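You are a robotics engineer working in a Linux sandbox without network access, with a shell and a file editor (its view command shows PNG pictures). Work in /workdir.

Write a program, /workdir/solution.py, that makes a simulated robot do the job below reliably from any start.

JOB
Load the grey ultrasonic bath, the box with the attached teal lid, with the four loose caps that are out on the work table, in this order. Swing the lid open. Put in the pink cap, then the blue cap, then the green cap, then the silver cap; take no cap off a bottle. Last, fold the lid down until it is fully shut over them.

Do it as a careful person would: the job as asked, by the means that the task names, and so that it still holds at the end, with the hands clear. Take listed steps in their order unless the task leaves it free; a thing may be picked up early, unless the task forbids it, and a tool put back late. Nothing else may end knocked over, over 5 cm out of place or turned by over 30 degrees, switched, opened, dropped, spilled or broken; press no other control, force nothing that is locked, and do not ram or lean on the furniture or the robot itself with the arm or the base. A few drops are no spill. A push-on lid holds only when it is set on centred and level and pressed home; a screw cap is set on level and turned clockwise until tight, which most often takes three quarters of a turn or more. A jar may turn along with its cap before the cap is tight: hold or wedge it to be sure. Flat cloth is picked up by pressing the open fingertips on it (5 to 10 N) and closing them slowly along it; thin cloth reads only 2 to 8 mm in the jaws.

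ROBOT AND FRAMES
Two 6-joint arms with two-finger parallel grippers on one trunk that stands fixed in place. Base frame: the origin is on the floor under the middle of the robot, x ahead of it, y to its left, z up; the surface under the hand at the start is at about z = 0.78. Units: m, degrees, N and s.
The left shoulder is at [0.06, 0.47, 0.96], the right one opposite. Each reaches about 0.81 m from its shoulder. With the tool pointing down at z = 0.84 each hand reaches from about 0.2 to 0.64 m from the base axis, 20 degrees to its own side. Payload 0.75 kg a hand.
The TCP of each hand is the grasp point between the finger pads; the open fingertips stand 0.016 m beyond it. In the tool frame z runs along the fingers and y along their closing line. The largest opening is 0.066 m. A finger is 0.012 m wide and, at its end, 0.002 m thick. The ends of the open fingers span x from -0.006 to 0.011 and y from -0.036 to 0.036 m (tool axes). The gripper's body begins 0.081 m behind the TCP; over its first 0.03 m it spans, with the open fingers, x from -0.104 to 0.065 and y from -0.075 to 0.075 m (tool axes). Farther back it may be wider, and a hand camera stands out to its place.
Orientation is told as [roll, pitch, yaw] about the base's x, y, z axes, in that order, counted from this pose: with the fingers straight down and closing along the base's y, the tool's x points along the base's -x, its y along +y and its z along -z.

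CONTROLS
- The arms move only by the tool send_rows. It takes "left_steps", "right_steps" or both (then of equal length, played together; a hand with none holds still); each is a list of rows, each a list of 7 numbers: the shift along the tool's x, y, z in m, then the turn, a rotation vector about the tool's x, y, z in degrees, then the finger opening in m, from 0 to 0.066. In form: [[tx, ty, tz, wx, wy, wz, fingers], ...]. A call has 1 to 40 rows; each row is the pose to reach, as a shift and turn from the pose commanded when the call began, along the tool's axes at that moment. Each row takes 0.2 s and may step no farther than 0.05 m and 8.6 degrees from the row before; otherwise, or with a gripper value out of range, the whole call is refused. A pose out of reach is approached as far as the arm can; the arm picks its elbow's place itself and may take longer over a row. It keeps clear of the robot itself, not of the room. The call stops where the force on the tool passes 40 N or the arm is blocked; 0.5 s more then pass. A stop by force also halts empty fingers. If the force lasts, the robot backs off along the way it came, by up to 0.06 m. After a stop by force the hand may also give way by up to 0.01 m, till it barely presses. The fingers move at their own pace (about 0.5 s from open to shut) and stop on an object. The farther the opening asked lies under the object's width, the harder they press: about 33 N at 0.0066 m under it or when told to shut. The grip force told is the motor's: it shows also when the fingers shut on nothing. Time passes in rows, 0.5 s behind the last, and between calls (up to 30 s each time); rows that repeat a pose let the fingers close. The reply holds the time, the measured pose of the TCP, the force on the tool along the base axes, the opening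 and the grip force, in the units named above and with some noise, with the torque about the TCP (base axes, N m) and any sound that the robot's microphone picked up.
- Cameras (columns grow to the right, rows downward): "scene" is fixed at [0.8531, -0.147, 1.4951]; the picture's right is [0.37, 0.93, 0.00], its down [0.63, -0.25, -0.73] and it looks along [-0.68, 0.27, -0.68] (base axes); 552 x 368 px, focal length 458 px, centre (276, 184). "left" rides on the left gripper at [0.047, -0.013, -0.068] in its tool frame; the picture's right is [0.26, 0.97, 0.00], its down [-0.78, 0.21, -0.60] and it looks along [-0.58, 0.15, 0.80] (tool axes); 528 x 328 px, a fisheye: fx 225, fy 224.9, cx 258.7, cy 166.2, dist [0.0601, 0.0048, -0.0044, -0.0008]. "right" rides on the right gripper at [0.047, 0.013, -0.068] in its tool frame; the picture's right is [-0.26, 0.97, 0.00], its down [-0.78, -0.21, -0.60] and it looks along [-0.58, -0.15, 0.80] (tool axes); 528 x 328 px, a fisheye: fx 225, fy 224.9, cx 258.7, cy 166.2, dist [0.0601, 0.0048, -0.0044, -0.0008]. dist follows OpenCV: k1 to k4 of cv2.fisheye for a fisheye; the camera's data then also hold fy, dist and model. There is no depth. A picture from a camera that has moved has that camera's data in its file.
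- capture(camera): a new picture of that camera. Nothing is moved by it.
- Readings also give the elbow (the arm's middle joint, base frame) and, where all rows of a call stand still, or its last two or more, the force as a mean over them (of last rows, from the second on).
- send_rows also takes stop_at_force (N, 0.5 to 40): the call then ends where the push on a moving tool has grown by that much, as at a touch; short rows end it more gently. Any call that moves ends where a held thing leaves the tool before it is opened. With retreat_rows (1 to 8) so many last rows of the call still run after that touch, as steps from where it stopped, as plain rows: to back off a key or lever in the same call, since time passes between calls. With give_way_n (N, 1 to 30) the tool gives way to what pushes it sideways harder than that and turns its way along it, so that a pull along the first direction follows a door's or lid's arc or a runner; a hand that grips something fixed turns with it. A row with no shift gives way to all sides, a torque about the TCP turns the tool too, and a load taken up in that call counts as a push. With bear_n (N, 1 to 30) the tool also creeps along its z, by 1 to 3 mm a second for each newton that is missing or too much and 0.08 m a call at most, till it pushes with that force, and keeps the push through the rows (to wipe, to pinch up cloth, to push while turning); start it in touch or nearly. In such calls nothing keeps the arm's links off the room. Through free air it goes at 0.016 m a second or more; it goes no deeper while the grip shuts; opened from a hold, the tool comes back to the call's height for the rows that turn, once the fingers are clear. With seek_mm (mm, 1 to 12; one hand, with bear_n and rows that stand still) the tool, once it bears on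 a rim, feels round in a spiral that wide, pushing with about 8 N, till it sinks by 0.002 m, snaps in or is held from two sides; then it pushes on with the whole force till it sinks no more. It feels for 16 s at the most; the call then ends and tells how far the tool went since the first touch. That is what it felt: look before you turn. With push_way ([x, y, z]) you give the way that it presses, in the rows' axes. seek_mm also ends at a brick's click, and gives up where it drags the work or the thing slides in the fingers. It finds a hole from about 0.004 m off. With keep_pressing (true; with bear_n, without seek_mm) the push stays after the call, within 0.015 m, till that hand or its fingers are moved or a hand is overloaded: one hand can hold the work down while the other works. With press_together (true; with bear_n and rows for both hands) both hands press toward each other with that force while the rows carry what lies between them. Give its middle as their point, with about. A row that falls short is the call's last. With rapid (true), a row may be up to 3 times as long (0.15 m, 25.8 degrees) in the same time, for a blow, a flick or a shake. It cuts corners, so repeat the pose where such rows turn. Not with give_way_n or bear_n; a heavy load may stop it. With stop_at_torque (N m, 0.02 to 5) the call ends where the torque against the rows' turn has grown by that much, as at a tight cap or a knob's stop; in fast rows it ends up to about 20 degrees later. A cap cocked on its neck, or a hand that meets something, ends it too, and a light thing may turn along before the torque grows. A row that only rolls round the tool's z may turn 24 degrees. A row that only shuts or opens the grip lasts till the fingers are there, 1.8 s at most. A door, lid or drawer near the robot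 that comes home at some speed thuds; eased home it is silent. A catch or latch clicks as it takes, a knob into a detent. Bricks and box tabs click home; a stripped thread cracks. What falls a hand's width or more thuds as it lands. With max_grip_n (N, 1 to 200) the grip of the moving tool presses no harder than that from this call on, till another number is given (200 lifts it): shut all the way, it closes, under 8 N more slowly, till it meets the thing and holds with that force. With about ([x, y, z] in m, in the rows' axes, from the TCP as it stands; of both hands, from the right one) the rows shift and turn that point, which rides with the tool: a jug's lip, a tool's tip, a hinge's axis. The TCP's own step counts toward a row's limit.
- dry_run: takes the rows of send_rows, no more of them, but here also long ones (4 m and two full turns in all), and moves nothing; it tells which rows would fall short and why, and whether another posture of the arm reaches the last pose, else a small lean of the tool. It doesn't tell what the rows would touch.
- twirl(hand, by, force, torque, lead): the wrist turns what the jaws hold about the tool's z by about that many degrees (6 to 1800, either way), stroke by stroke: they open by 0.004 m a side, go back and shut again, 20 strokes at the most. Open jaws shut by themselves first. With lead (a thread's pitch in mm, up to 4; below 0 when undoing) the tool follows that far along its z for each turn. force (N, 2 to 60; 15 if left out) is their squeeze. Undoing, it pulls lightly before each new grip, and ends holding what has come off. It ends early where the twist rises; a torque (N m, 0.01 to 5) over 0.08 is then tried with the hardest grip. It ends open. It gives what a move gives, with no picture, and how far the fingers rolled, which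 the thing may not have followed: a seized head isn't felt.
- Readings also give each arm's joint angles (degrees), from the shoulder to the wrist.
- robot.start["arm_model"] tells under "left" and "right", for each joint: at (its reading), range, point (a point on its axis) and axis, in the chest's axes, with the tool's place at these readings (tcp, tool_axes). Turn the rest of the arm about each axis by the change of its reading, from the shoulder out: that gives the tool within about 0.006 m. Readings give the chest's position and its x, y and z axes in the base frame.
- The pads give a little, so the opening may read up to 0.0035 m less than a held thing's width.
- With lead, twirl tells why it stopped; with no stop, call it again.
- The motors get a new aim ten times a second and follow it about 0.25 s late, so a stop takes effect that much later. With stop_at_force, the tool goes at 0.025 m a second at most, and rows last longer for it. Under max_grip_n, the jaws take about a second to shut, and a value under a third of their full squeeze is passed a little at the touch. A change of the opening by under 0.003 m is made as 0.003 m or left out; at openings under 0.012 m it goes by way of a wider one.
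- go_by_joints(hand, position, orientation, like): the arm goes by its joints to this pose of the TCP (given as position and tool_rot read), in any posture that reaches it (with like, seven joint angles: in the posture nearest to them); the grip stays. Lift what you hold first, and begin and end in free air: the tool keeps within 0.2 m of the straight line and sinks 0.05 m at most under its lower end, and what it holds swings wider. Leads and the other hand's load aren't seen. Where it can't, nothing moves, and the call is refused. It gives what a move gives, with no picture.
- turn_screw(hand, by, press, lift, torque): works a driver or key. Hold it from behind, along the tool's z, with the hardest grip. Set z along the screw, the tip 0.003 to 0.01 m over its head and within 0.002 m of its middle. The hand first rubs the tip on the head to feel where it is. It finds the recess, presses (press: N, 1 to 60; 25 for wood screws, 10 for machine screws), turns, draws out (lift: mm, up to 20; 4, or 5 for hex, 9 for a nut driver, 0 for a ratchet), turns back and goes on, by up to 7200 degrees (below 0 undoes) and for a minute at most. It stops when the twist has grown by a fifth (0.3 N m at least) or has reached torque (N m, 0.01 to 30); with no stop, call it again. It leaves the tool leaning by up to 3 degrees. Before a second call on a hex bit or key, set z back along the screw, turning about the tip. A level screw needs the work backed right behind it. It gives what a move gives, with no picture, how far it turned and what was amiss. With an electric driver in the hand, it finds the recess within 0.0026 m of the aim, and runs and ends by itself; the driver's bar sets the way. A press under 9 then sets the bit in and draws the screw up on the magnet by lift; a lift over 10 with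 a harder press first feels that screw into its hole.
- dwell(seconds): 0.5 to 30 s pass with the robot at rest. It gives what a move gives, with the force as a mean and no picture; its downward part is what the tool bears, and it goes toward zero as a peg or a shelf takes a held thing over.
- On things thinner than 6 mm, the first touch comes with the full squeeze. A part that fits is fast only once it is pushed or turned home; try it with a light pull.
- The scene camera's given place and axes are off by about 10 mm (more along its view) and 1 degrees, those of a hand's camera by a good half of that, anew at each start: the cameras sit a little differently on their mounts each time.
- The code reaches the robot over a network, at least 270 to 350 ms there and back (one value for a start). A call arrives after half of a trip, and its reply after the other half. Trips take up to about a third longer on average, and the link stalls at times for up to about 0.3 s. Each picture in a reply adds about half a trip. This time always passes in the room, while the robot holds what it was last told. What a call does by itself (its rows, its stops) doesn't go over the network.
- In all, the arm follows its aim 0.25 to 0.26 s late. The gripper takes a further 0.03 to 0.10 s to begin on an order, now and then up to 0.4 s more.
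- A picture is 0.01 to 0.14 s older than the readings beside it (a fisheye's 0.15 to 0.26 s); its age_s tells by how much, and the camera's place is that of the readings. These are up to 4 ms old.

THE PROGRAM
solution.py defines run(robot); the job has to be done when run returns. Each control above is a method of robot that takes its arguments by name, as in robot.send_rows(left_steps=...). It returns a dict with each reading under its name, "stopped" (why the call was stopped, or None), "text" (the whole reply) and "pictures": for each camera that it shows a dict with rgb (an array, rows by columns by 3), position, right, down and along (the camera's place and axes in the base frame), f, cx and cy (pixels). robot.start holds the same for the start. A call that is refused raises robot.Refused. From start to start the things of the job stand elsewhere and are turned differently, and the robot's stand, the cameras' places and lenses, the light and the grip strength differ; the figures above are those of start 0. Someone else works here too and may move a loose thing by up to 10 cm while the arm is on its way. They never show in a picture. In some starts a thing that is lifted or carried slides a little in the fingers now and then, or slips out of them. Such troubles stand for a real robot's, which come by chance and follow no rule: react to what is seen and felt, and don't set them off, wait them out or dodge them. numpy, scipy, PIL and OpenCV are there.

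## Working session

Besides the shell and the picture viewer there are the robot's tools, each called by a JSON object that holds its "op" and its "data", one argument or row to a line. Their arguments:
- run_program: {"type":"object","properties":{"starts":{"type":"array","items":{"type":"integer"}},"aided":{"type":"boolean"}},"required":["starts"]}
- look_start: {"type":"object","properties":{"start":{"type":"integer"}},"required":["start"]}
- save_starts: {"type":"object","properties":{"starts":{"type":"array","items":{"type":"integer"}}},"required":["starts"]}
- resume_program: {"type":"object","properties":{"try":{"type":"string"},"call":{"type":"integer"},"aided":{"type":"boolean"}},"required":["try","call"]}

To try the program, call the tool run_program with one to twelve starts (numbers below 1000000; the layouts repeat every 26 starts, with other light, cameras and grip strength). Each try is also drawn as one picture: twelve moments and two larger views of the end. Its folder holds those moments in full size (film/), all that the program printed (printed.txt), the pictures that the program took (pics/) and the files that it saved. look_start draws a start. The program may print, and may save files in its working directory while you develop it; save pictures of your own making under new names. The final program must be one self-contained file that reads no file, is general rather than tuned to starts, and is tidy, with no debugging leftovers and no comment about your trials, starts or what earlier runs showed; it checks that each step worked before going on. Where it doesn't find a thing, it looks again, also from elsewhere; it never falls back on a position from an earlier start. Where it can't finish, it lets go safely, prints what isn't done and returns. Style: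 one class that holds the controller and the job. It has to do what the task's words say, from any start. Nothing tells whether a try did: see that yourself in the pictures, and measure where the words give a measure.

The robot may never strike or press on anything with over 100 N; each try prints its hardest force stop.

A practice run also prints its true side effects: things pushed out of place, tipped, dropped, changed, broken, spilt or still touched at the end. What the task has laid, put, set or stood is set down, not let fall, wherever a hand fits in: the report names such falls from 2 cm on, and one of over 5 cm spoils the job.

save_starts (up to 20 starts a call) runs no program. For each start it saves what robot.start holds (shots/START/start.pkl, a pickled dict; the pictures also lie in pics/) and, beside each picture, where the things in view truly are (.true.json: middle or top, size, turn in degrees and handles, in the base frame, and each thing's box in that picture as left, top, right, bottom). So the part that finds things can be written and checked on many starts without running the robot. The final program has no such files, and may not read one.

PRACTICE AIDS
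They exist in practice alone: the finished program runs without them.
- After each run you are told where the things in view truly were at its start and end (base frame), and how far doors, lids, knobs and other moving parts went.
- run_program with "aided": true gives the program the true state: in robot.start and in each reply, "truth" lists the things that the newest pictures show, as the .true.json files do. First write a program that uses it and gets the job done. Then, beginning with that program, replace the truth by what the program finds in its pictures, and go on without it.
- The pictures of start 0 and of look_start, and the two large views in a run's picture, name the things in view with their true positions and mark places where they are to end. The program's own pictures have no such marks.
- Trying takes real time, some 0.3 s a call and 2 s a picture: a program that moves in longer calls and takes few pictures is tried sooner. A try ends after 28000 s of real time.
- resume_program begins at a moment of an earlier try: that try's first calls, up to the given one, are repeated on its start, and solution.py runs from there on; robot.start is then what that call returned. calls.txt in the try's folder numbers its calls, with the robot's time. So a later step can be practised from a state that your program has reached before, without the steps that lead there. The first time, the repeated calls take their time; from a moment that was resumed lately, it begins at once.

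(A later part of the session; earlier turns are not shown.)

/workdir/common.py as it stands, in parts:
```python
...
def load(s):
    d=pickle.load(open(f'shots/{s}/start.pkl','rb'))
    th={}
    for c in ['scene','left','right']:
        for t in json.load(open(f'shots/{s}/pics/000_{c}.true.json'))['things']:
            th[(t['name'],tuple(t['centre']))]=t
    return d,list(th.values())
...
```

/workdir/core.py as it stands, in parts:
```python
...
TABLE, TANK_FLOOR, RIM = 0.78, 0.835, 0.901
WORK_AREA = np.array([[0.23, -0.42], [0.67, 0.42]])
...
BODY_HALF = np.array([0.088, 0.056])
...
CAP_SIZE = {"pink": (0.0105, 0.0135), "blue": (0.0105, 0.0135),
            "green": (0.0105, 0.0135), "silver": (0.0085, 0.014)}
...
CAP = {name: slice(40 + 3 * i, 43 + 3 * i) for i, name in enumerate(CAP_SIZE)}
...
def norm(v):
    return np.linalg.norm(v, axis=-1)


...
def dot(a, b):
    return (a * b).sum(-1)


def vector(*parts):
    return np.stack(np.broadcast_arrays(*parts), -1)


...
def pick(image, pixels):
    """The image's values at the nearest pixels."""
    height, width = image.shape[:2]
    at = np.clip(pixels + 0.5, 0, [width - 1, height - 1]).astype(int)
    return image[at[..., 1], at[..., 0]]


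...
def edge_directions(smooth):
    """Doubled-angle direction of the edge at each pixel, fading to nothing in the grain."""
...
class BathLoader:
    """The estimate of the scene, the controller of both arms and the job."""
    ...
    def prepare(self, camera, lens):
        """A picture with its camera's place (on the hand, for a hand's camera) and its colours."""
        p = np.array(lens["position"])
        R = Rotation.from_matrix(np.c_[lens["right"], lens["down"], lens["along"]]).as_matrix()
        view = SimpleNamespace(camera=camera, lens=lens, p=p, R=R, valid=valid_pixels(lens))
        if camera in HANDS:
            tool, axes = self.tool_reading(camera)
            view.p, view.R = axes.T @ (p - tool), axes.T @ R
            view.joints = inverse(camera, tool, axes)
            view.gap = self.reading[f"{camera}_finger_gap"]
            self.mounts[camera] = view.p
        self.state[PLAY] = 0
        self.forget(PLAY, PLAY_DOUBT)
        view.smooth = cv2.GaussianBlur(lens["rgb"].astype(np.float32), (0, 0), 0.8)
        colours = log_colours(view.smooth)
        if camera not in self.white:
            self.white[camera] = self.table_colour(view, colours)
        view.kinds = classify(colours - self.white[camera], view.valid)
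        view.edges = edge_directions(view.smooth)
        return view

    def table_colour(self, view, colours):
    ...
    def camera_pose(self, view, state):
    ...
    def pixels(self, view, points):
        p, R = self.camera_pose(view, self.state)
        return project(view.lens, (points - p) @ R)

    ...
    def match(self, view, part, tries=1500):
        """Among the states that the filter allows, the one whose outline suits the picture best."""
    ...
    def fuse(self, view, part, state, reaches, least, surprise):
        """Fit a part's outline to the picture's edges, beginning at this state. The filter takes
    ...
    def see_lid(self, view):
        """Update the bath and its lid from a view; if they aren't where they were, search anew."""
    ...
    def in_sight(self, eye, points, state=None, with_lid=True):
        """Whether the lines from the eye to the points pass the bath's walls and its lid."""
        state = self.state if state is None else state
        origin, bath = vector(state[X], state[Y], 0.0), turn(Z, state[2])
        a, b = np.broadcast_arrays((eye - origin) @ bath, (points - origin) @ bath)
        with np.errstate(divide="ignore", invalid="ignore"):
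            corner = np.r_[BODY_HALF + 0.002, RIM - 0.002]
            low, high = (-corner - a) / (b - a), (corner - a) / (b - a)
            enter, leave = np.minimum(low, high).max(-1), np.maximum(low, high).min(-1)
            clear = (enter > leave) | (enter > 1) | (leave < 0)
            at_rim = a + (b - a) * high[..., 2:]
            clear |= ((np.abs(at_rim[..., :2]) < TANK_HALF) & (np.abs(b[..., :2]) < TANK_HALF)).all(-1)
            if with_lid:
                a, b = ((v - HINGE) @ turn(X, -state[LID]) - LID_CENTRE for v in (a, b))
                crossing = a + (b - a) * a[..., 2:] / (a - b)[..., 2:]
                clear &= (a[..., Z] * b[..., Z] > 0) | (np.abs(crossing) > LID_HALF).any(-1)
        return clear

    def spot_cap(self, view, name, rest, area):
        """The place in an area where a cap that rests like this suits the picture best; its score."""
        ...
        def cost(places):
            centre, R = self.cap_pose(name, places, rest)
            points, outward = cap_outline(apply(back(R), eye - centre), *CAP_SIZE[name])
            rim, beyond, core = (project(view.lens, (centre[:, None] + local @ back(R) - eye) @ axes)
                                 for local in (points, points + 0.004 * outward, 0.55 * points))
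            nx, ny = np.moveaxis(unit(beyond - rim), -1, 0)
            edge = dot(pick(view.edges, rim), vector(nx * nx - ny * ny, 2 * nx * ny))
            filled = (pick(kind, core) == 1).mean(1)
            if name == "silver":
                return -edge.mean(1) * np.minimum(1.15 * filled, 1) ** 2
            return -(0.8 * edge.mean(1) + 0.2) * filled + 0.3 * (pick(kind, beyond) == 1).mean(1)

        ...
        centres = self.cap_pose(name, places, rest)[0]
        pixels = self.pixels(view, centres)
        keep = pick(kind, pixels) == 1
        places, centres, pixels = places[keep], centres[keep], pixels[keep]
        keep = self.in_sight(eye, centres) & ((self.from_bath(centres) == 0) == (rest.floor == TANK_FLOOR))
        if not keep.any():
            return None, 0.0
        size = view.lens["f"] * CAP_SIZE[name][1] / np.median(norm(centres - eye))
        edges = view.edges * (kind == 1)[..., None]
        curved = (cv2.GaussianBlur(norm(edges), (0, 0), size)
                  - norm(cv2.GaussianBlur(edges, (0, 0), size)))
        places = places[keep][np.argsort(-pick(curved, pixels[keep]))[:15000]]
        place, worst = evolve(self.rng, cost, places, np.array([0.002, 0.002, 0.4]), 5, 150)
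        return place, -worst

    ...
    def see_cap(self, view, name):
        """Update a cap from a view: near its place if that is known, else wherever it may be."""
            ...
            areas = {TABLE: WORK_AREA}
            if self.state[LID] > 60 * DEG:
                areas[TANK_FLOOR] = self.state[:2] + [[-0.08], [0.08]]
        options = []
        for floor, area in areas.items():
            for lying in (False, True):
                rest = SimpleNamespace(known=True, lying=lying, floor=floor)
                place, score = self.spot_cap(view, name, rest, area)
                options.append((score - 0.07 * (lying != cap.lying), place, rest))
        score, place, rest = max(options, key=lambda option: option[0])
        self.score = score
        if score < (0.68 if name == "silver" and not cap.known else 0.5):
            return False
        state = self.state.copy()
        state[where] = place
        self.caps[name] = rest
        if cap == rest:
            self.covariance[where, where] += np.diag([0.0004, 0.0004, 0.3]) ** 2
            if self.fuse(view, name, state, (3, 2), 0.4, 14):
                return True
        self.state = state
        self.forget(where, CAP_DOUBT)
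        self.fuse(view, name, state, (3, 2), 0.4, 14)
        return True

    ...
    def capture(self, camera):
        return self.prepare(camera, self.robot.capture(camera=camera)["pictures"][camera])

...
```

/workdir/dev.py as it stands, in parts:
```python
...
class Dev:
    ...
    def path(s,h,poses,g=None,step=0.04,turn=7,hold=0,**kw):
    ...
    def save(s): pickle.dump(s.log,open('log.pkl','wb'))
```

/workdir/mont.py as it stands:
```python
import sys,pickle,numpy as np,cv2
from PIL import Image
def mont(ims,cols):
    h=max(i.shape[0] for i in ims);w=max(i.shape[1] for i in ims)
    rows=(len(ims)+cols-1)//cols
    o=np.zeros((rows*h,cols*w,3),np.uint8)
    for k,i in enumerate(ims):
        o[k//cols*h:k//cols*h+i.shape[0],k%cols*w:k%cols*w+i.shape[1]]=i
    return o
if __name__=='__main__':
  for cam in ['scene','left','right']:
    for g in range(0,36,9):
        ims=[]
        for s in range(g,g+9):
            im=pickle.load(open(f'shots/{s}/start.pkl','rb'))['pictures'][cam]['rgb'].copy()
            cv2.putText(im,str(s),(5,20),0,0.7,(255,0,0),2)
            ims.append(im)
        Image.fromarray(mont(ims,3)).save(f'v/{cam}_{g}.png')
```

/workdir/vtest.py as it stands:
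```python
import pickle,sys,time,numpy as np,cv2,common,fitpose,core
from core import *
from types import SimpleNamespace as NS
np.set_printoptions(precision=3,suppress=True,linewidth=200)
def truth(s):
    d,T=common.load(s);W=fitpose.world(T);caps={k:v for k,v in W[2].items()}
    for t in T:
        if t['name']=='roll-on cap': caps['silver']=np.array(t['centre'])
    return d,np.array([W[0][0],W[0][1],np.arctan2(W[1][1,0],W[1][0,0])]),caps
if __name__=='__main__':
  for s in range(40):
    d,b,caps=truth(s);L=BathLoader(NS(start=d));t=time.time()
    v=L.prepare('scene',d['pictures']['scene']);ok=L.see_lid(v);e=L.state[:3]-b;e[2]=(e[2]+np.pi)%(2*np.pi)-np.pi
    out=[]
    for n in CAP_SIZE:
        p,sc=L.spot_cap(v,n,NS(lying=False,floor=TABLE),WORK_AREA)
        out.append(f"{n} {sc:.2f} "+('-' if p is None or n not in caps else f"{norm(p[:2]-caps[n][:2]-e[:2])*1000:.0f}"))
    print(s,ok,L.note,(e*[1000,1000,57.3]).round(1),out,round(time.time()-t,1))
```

```bash
cd /workdir; python3 - <<'EOF'
s=open('core.py').read()
s=s.replace('''                options.append((score - 0.07 * (lying != cap.lying), place, rest))
        score, place, rest = max(options, key=lambda option: option[0])
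''','''                if place is not None:
                    change = place - self.state[where]
                    familiar = (rest == cap and norm(change[:2]) < 0.004
                                and not (lying and abs(np.sin(change[2])) > 0.25))
                    score -= 0.07 * lying
                    options.append((score + 0.1 * familiar, score, place, rest))
        _, score, place, rest = max(options, key=lambda option: option[0], default=(0, 0, None, None))
''')
s=s.replace('''        state[where] = place
        self.caps[name] = rest
''','''        place[2] -= np.pi * np.round((place[2] - state[where][2]) / np.pi)
        state[where] = place if rest.lying else [*place[:2], state[where][2]]
        self.caps[name] = rest
''').replace("np.diag([0.0004, 0.0004, 0.3]) ** 2","np.diag([0.0004, 0.0004, 0.05]) ** 2")
open('core.py','w').write(s)
EOF
cat > /tmp/a.py <<'EOF'
import sys;sys.path.insert(0,'/workdir')
from vtest import *
res=[]
for s in map(int,sys.argv[2:]):
    d,b,caps=truth(s);log=pickle.load(open(f'runs/009_start{s}/log.pkl','rb'));L=BathLoader(NS(start=d));bad=0;flips=0
    for k2,r in enumerate(log):
        cam,pic=list(r['pictures'].items())[0];L.reading=r['read'];k=r['tag'].get('kind');L.robot.capture=lambda camera:r;v=L.capture(cam)
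        if k=='fingers':
            if v.gap>0.02: L.fuse(v,'fingers',L.match(v,'fingers'),(5,3,2),0.6,30)
            continue
        bad+=not L.see_lid(v)
        for n in CAP_SIZE:
            if cam=='scene' and n=='silver': continue
            L.see_cap(v,n);flips+=L.caps[n].lying
            if cam!='scene' and (n=='silver' or k2%4==0):
              for ly in (False,True):
                p,sc=L.spot_cap(v,n,NS(lying=ly,floor=TABLE),WORK_AREA)
                if p is not None:
                    e=norm(p[:2]-caps[n][:2]-(L.state[:2]-b[:2]));u=L.pixels(v,np.r_[p[:2],0.79]);res.append((s,n,ly,sc,e,cv2.getRectSubPix(pic['rgb'],(60,60),tuple(u))))
    print(s,'lid misses',bad,'lying',flips,[(norm(L.state[CAP[n]][:2]-caps[n][:2]-(L.state[:2]-b[:2]))*1000).round(1) for n in CAP_SIZE],flush=True)
pickle.dump(res,open(sys.argv[1],'wb'))
EOF
export OMP_NUM_THREADS=1 OPENBLAS_NUM_THREADS=1; python3 /tmp/a.py /tmp/r1.pkl 2 6 9 & python3 /tmp/a.py /tmp/r2.pkl 13 19; wait
python3 - <<'EOF'
import pickle,numpy as np,cv2
from mont import mont
from PIL import Image
r=pickle.load(open('/tmp/r1.pkl','rb'))+pickle.load(open('/tmp/r2.pkl','rb'))
for n in ['pink','blue','green','silver']:
  for ly in(False,True):
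    g=[x[3] for x in r if x[1]==n and x[2]==ly and x[4]<0.015];f=[x[3] for x in r if x[1]==n and x[2]==ly and x[4]>=0.015]
    print(n,ly,'true',len(g),np.percentile(g,[10,25,50,90]).round(2),'false',len(f),np.sort(f)[-6:].round(2))
f=sorted([x for x in r if x[4]>=0.015],key=lambda x:-x[3])[:24];ims=[]
for x in f:
    im=cv2.resize(x[5],None,fx=3,fy=3);cv2.putText(im,f'{x[0]} {x[1]} {int(x[2])} {x[3]:.2f}',(2,14),0,0.5,(255,0,0),1);ims.append(im)
Image.fromarray(mont(ims,8)).save('v/a.png')
EOF
```

```text
2 lid misses 0 lying 8 [np.float64(1.3), np.float64(3.8), np.float64(1.2), np.float64(3.4)]
13 lid misses 0 lying 18 [np.float64(1.0), np.float64(3.8), np.float64(1.3), np.float64(5.6)]
6 lid misses 0 lying 6 [np.float64(1.6), np.float64(0.9), np.float64(1.9), np.float64(1.5)]
19 lid misses 0 lying 4 [np.float64(0.5), np.float64(1.6), np.float64(0.2), np.float64(1.6)]
9 lid misses 0 lying 14 [np.float64(1.0), np.float64(1.3), np.float64(1.8), np.float64(1.1)]
pink False true 39 [0.29 0.5  0.72 0.9 ] false 3 [0.02 0.03 0.09]
pink True true 38 [0.32 0.54 0.69 0.9 ] false 3 [0.08 0.09 0.15]
blue False true 39 [0.35 0.63 0.81 0.87] false 1 [0.04]
blue True true 37 [0.49 0.61 0.72 0.87] false 3 [0.09 0.11 0.18]
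green False true 37 [0.45 0.74 0.83 0.89] false 3 [0.1  0.15 0.16]
green True true 37 [0.46 0.64 0.74 0.83] false 3 [0.17 0.18 0.23]
silver False true 117 [0.54 0.59 0.66 0.8 ] false 123 [0.62 0.63 0.64 0.64 0.69 0.71]
silver True true 114 [0.58 0.63 0.68 0.78] false 126 [0.67 0.67 0.68 0.7  0.7  0.81]
```

View /workdir/v/a.png

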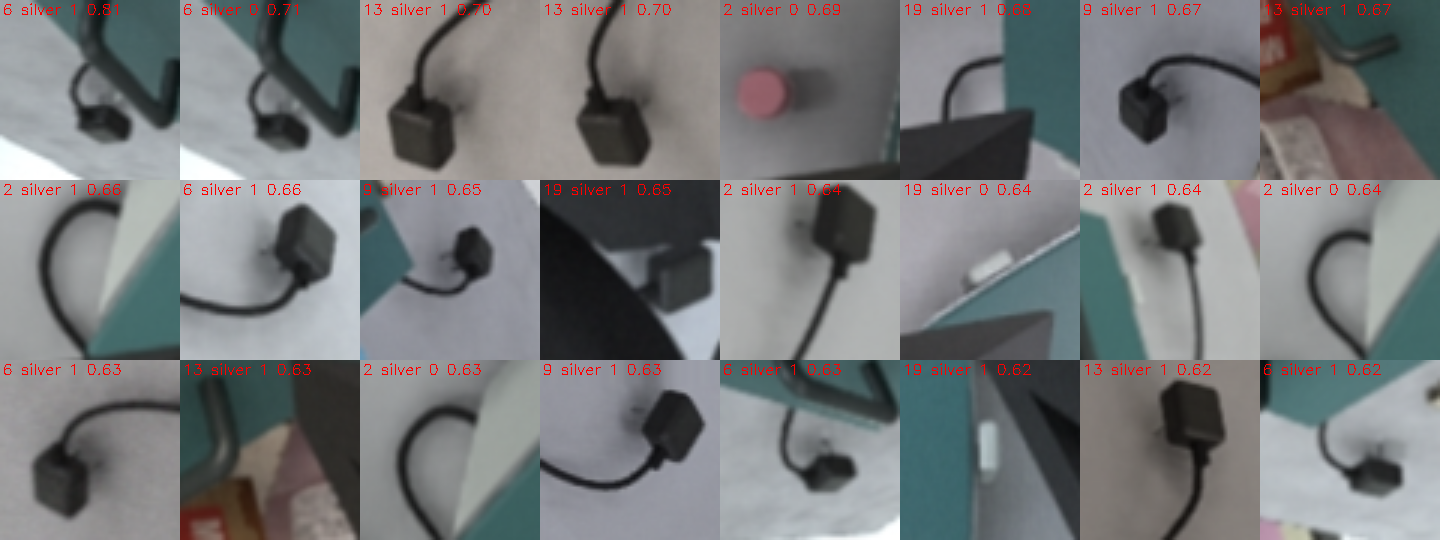

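```bash
cd /workdir; python3 - <<'EOF'
s=open('core.py').read()
s=s.replace('''                return -edge.mean(1) * np.minimum(1.15 * filled, 1) ** 2
''','''                plain = (pick(view.plain, rim) & pick(view.plain, beyond))
                return -np.where(plain, edge, 0.1).mean(1) * np.minimum(1.15 * filled, 1) ** 2
''').replace('''        view.edges = edge_directions(view.smooth)
''','''        view.edges = edge_directions(view.smooth)
        view.plain = cv2.erode((view.kinds["silver"] == 1).astype(np.uint8), np.ones((5, 5), np.uint8)) > 0
''').replace("edges = view.edges * (kind == 1)[..., None]",'edges = view.edges * (view.plain if name == "silver" else kind == 1)[..., None]')
s=s.replace('''            corner = np.r_[BODY_HALF + 0.002, RIM - 0.002]
            low, high = (-corner - a) / (b - a), (corner - a) / (b - a)
''','''            corner = np.r_[BODY_HALF + 0.002, RIM - 0.002]
            low, high = (-corner - a) / (b - a), (corner + [0, 0.012, 0] - a) / (b - a)
''')
open('core.py','w').write(s)
t=open('/tmp/a.py').read().replace("(n=='silver' or k2%4==0)","n=='silver'")
open('/tmp/a.py','w').write(t)
EOF
cat > /tmp/b.py <<'EOF'
import sys;sys.path.insert(0,'/workdir')
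import pickle,numpy as np,cv2
from mont import mont
from PIL import Image
r=pickle.load(open('/tmp/r1.pkl','rb'))+pickle.load(open('/tmp/r2.pkl','rb'))
for n in ['silver']:
  for ly in(False,True):
    g=[x[3] for x in r if x[1]==n and x[2]==ly and x[4]<0.015];f=[x[3] for x in r if x[1]==n and x[2]==ly and x[4]>=0.015]
    print(n,ly,'true',len(g),np.percentile(g,[10,25,50,90]).round(2),'false',len(f),np.sort(f)[-6:].round(2),np.percentile(f,[50,90]).round(2))
f=sorted([x for x in r if x[4]>=0.015],key=lambda x:-x[3])[:16]+sorted([x for x in r if x[4]<0.015 and not x[2]],key=lambda x:x[3])[:32:2];ims=[]
for x in f:
    im=cv2.resize(x[5],None,fx=3,fy=3);cv2.putText(im,f'{x[0]} {x[1]} {int(x[2])} {x[3]:.2f}',(2,14),0,0.5,(255,0,0),1);ims.append(im)
Image.fromarray(mont(ims,8)).save('v/a.png')
EOF
export OMP_NUM_THREADS=1 OPENBLAS_NUM_THREADS=1; python3 /tmp/a.py /tmp/r1.pkl 2 6 9 & python3 /tmp/a.py /tmp/r2.pkl 13 19; wait; python3 /tmp/b.py
```

```text
13 lid misses 0 lying 10 [np.float64(0.8), np.float64(3.8), np.float64(1.4), np.float64(5.6)]
2 lid misses 0 lying 7 [np.float64(1.3), np.float64(3.8), np.float64(1.1), np.float64(3.4)]
6 lid misses 0 lying 5 [np.float64(1.6), np.float64(1.0), np.float64(1.9), np.float64(1.3)]
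19 lid misses 0 lying 1 [np.float64(0.5), np.float64(1.5), np.float64(0.2), np.float64(1.7)]
9 lid misses 0 lying 14 [np.float64(1.0), np.float64(1.3), np.float64(1.8), np.float64(1.0)]
silver False true 129 [0.47 0.55 0.63 0.79] false 111 [0.52 0.53 0.55 0.56 0.57 0.58] [0.36 0.47]
silver True true 121 [0.53 0.61 0.68 0.76] false 119 [0.57 0.58 0.58 0.58 0.59 0.61] [0.46 0.55]
```

View /workdir/v/a.png

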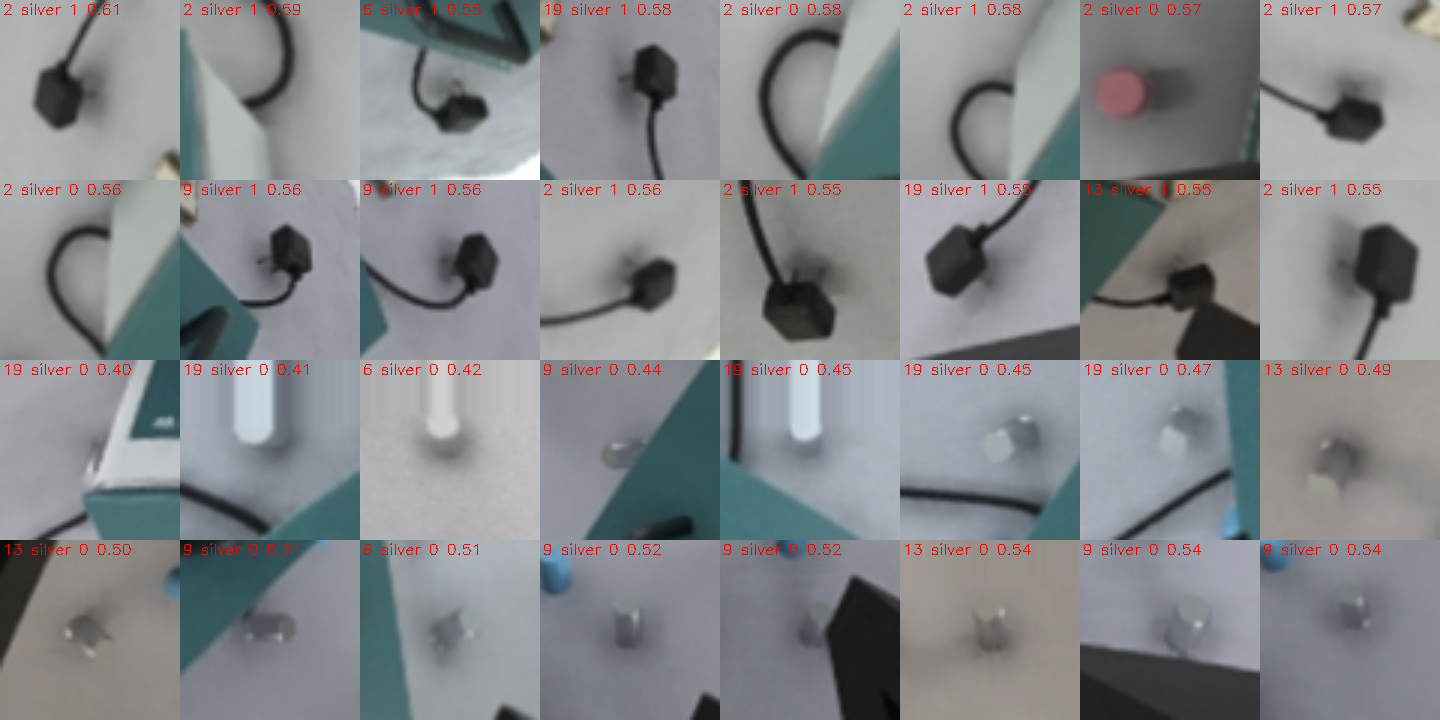

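```bash
cd /workdir; cat > /tmp/c.py <<'EOF'
import sys;sys.path.insert(0,'/workdir')
from vtest import *
import copy
items=[]
for s in [2,6,9,13,19]:
    d,b,caps=truth(s);log=pickle.load(open(f'runs/009_start{s}/log.pkl','rb'));L=BathLoader(NS(start=d))
    for k2,r in enumerate(log):
        cam,pic=list(r['pictures'].items())[0];L.reading=r['read'];k=r['tag'].get('kind');L.robot.capture=lambda camera:r;v=L.capture(cam)
        if k=='fingers':
            if v.gap>0.02: L.fuse(v,'fingers',L.match(v,'fingers'),(5,3,2),0.6,30)
            continue
        L.see_lid(v)
        for n in ['pink','blue','green']: L.see_cap(v,n)
        if cam!='scene' and k2%2: items.append((s,cam,pic,r['read'],L.state.copy(),L.white[cam],caps['silver'][:2]+L.state[:2]-b[:2]))
pickle.dump(items,open('/tmp/items.pkl','wb'))
EOF
python3 /tmp/c.py; cat > /tmp/d.py <<'EOF'
import sys;sys.path.insert(0,'/workdir')
from vtest import *
items=pickle.load(open('/tmp/items.pkl','rb'))
def mk(hp,k,c,bl):
    def ed(smooth):
        gx, gy = (cv2.Sobel(smooth, cv2.CV_32F, *order) / 8 for order in ((1, 0), (0, 1)))
        if hp: gx,gy=(g-cv2.GaussianBlur(g,(0,0),hp) for g in(gx,gy))
        tensor = vector(dot(gx, gx) - dot(gy, gy), 2 * dot(gx, gy), dot(gx, gx) + dot(gy, gy))
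        tensor = cv2.GaussianBlur(tensor, (0, 0), bl)
        grain = k * np.percentile(tensor[..., 2][smooth[..., 1] > 40], 30) + c
        return tensor[..., :2] / (tensor[..., 2:] + grain)
    return ed
for cfg in eval(sys.argv[1]):
    core.edge_directions=mk(*cfg);T=[];F=[[],[]]
    for s,cam,pic,rd,x,w,c in items:
        L=BathLoader(NS(start=rd));L.white[cam]=w;v=L.prepare(cam,pic);L.state=x.copy()
        X=np.r_[c,0.794];u=L.pixels(v,X+vector(*np.mgrid[-1:2,-1:2].reshape(2,-1)*0.016,0))
        if pick(v.kinds['silver'],u).min()==1 and L.in_sight(L.camera_pose(v,x)[0],X[None])[0]:
            T.append(L.spot_cap(v,'silver',NS(lying=False,floor=TABLE),c+np.array([[-.008],[.008]]))[1])
        cv2.circle(v.kinds['silver'],tuple(L.pixels(v,X).astype(int)),22,0,-1) if False else None
        uu=L.pixels(v,X);rr,cc=np.indices(v.plain.shape);v.kinds['silver'][np.hypot(cc-uu[0],rr-uu[1])<25]=0
        for ly in(0,1): F[ly].append(L.spot_cap(v,'silver',NS(lying=bool(ly),floor=TABLE),WORK_AREA)[1])
    print(cfg,len(T),'true',np.percentile(T,[0,10,25,50,90]).round(2),'false',[np.percentile(f,[50,90,97,100]).round(2) for f in F],flush=True)
EOF
export OMP_NUM_THREADS=1 OPENBLAS_NUM_THREADS=1; python3 /tmp/d.py "[(0,3,2,0.7),(3,3,2,0.7),(3,2,0.7,0.7)]" & python3 /tmp/d.py "[(2,2,0.5,0.7),(5,2,1,0.7),(3,4,1,1.0)]"; wait
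```

```text
(0, 3, 2, 0.7) 50 true [0.44 0.52 0.56 0.63 0.79] false [array([0.37, 0.45, 0.49, 0.57]), array([0.44, 0.53, 0.56, 0.61])]
(2, 2, 0.5, 0.7) 50 true [0.36 0.48 0.57 0.64 0.81] false [array([0.35, 0.44, 0.46, 0.55]), array([0.4 , 0.48, 0.55, 0.61])]
(3, 3, 2, 0.7) 50 true [0.32 0.47 0.56 0.63 0.82] false [array([0.34, 0.44, 0.48, 0.62]), array([0.4 , 0.5 , 0.55, 0.59])]
(5, 2, 1, 0.7) 50 true [0.35 0.51 0.61 0.69 0.84] false [array([0.38, 0.55, 0.66, 0.7 ]), array([0.44, 0.56, 0.6 , 0.64])]
(3, 2, 0.7, 0.7) 50 true [0.37 0.5  0.6  0.67 0.84] false [array([0.37, 0.45, 0.52, 0.65]), array([0.43, 0.51, 0.57, 0.61])]
(3, 4, 1, 1.0) 50 true [0.27 0.43 0.53 0.59 0.78] false [array([0.34, 0.44, 0.48, 0.61]), array([0.39, 0.47, 0.54, 0.55])]
```

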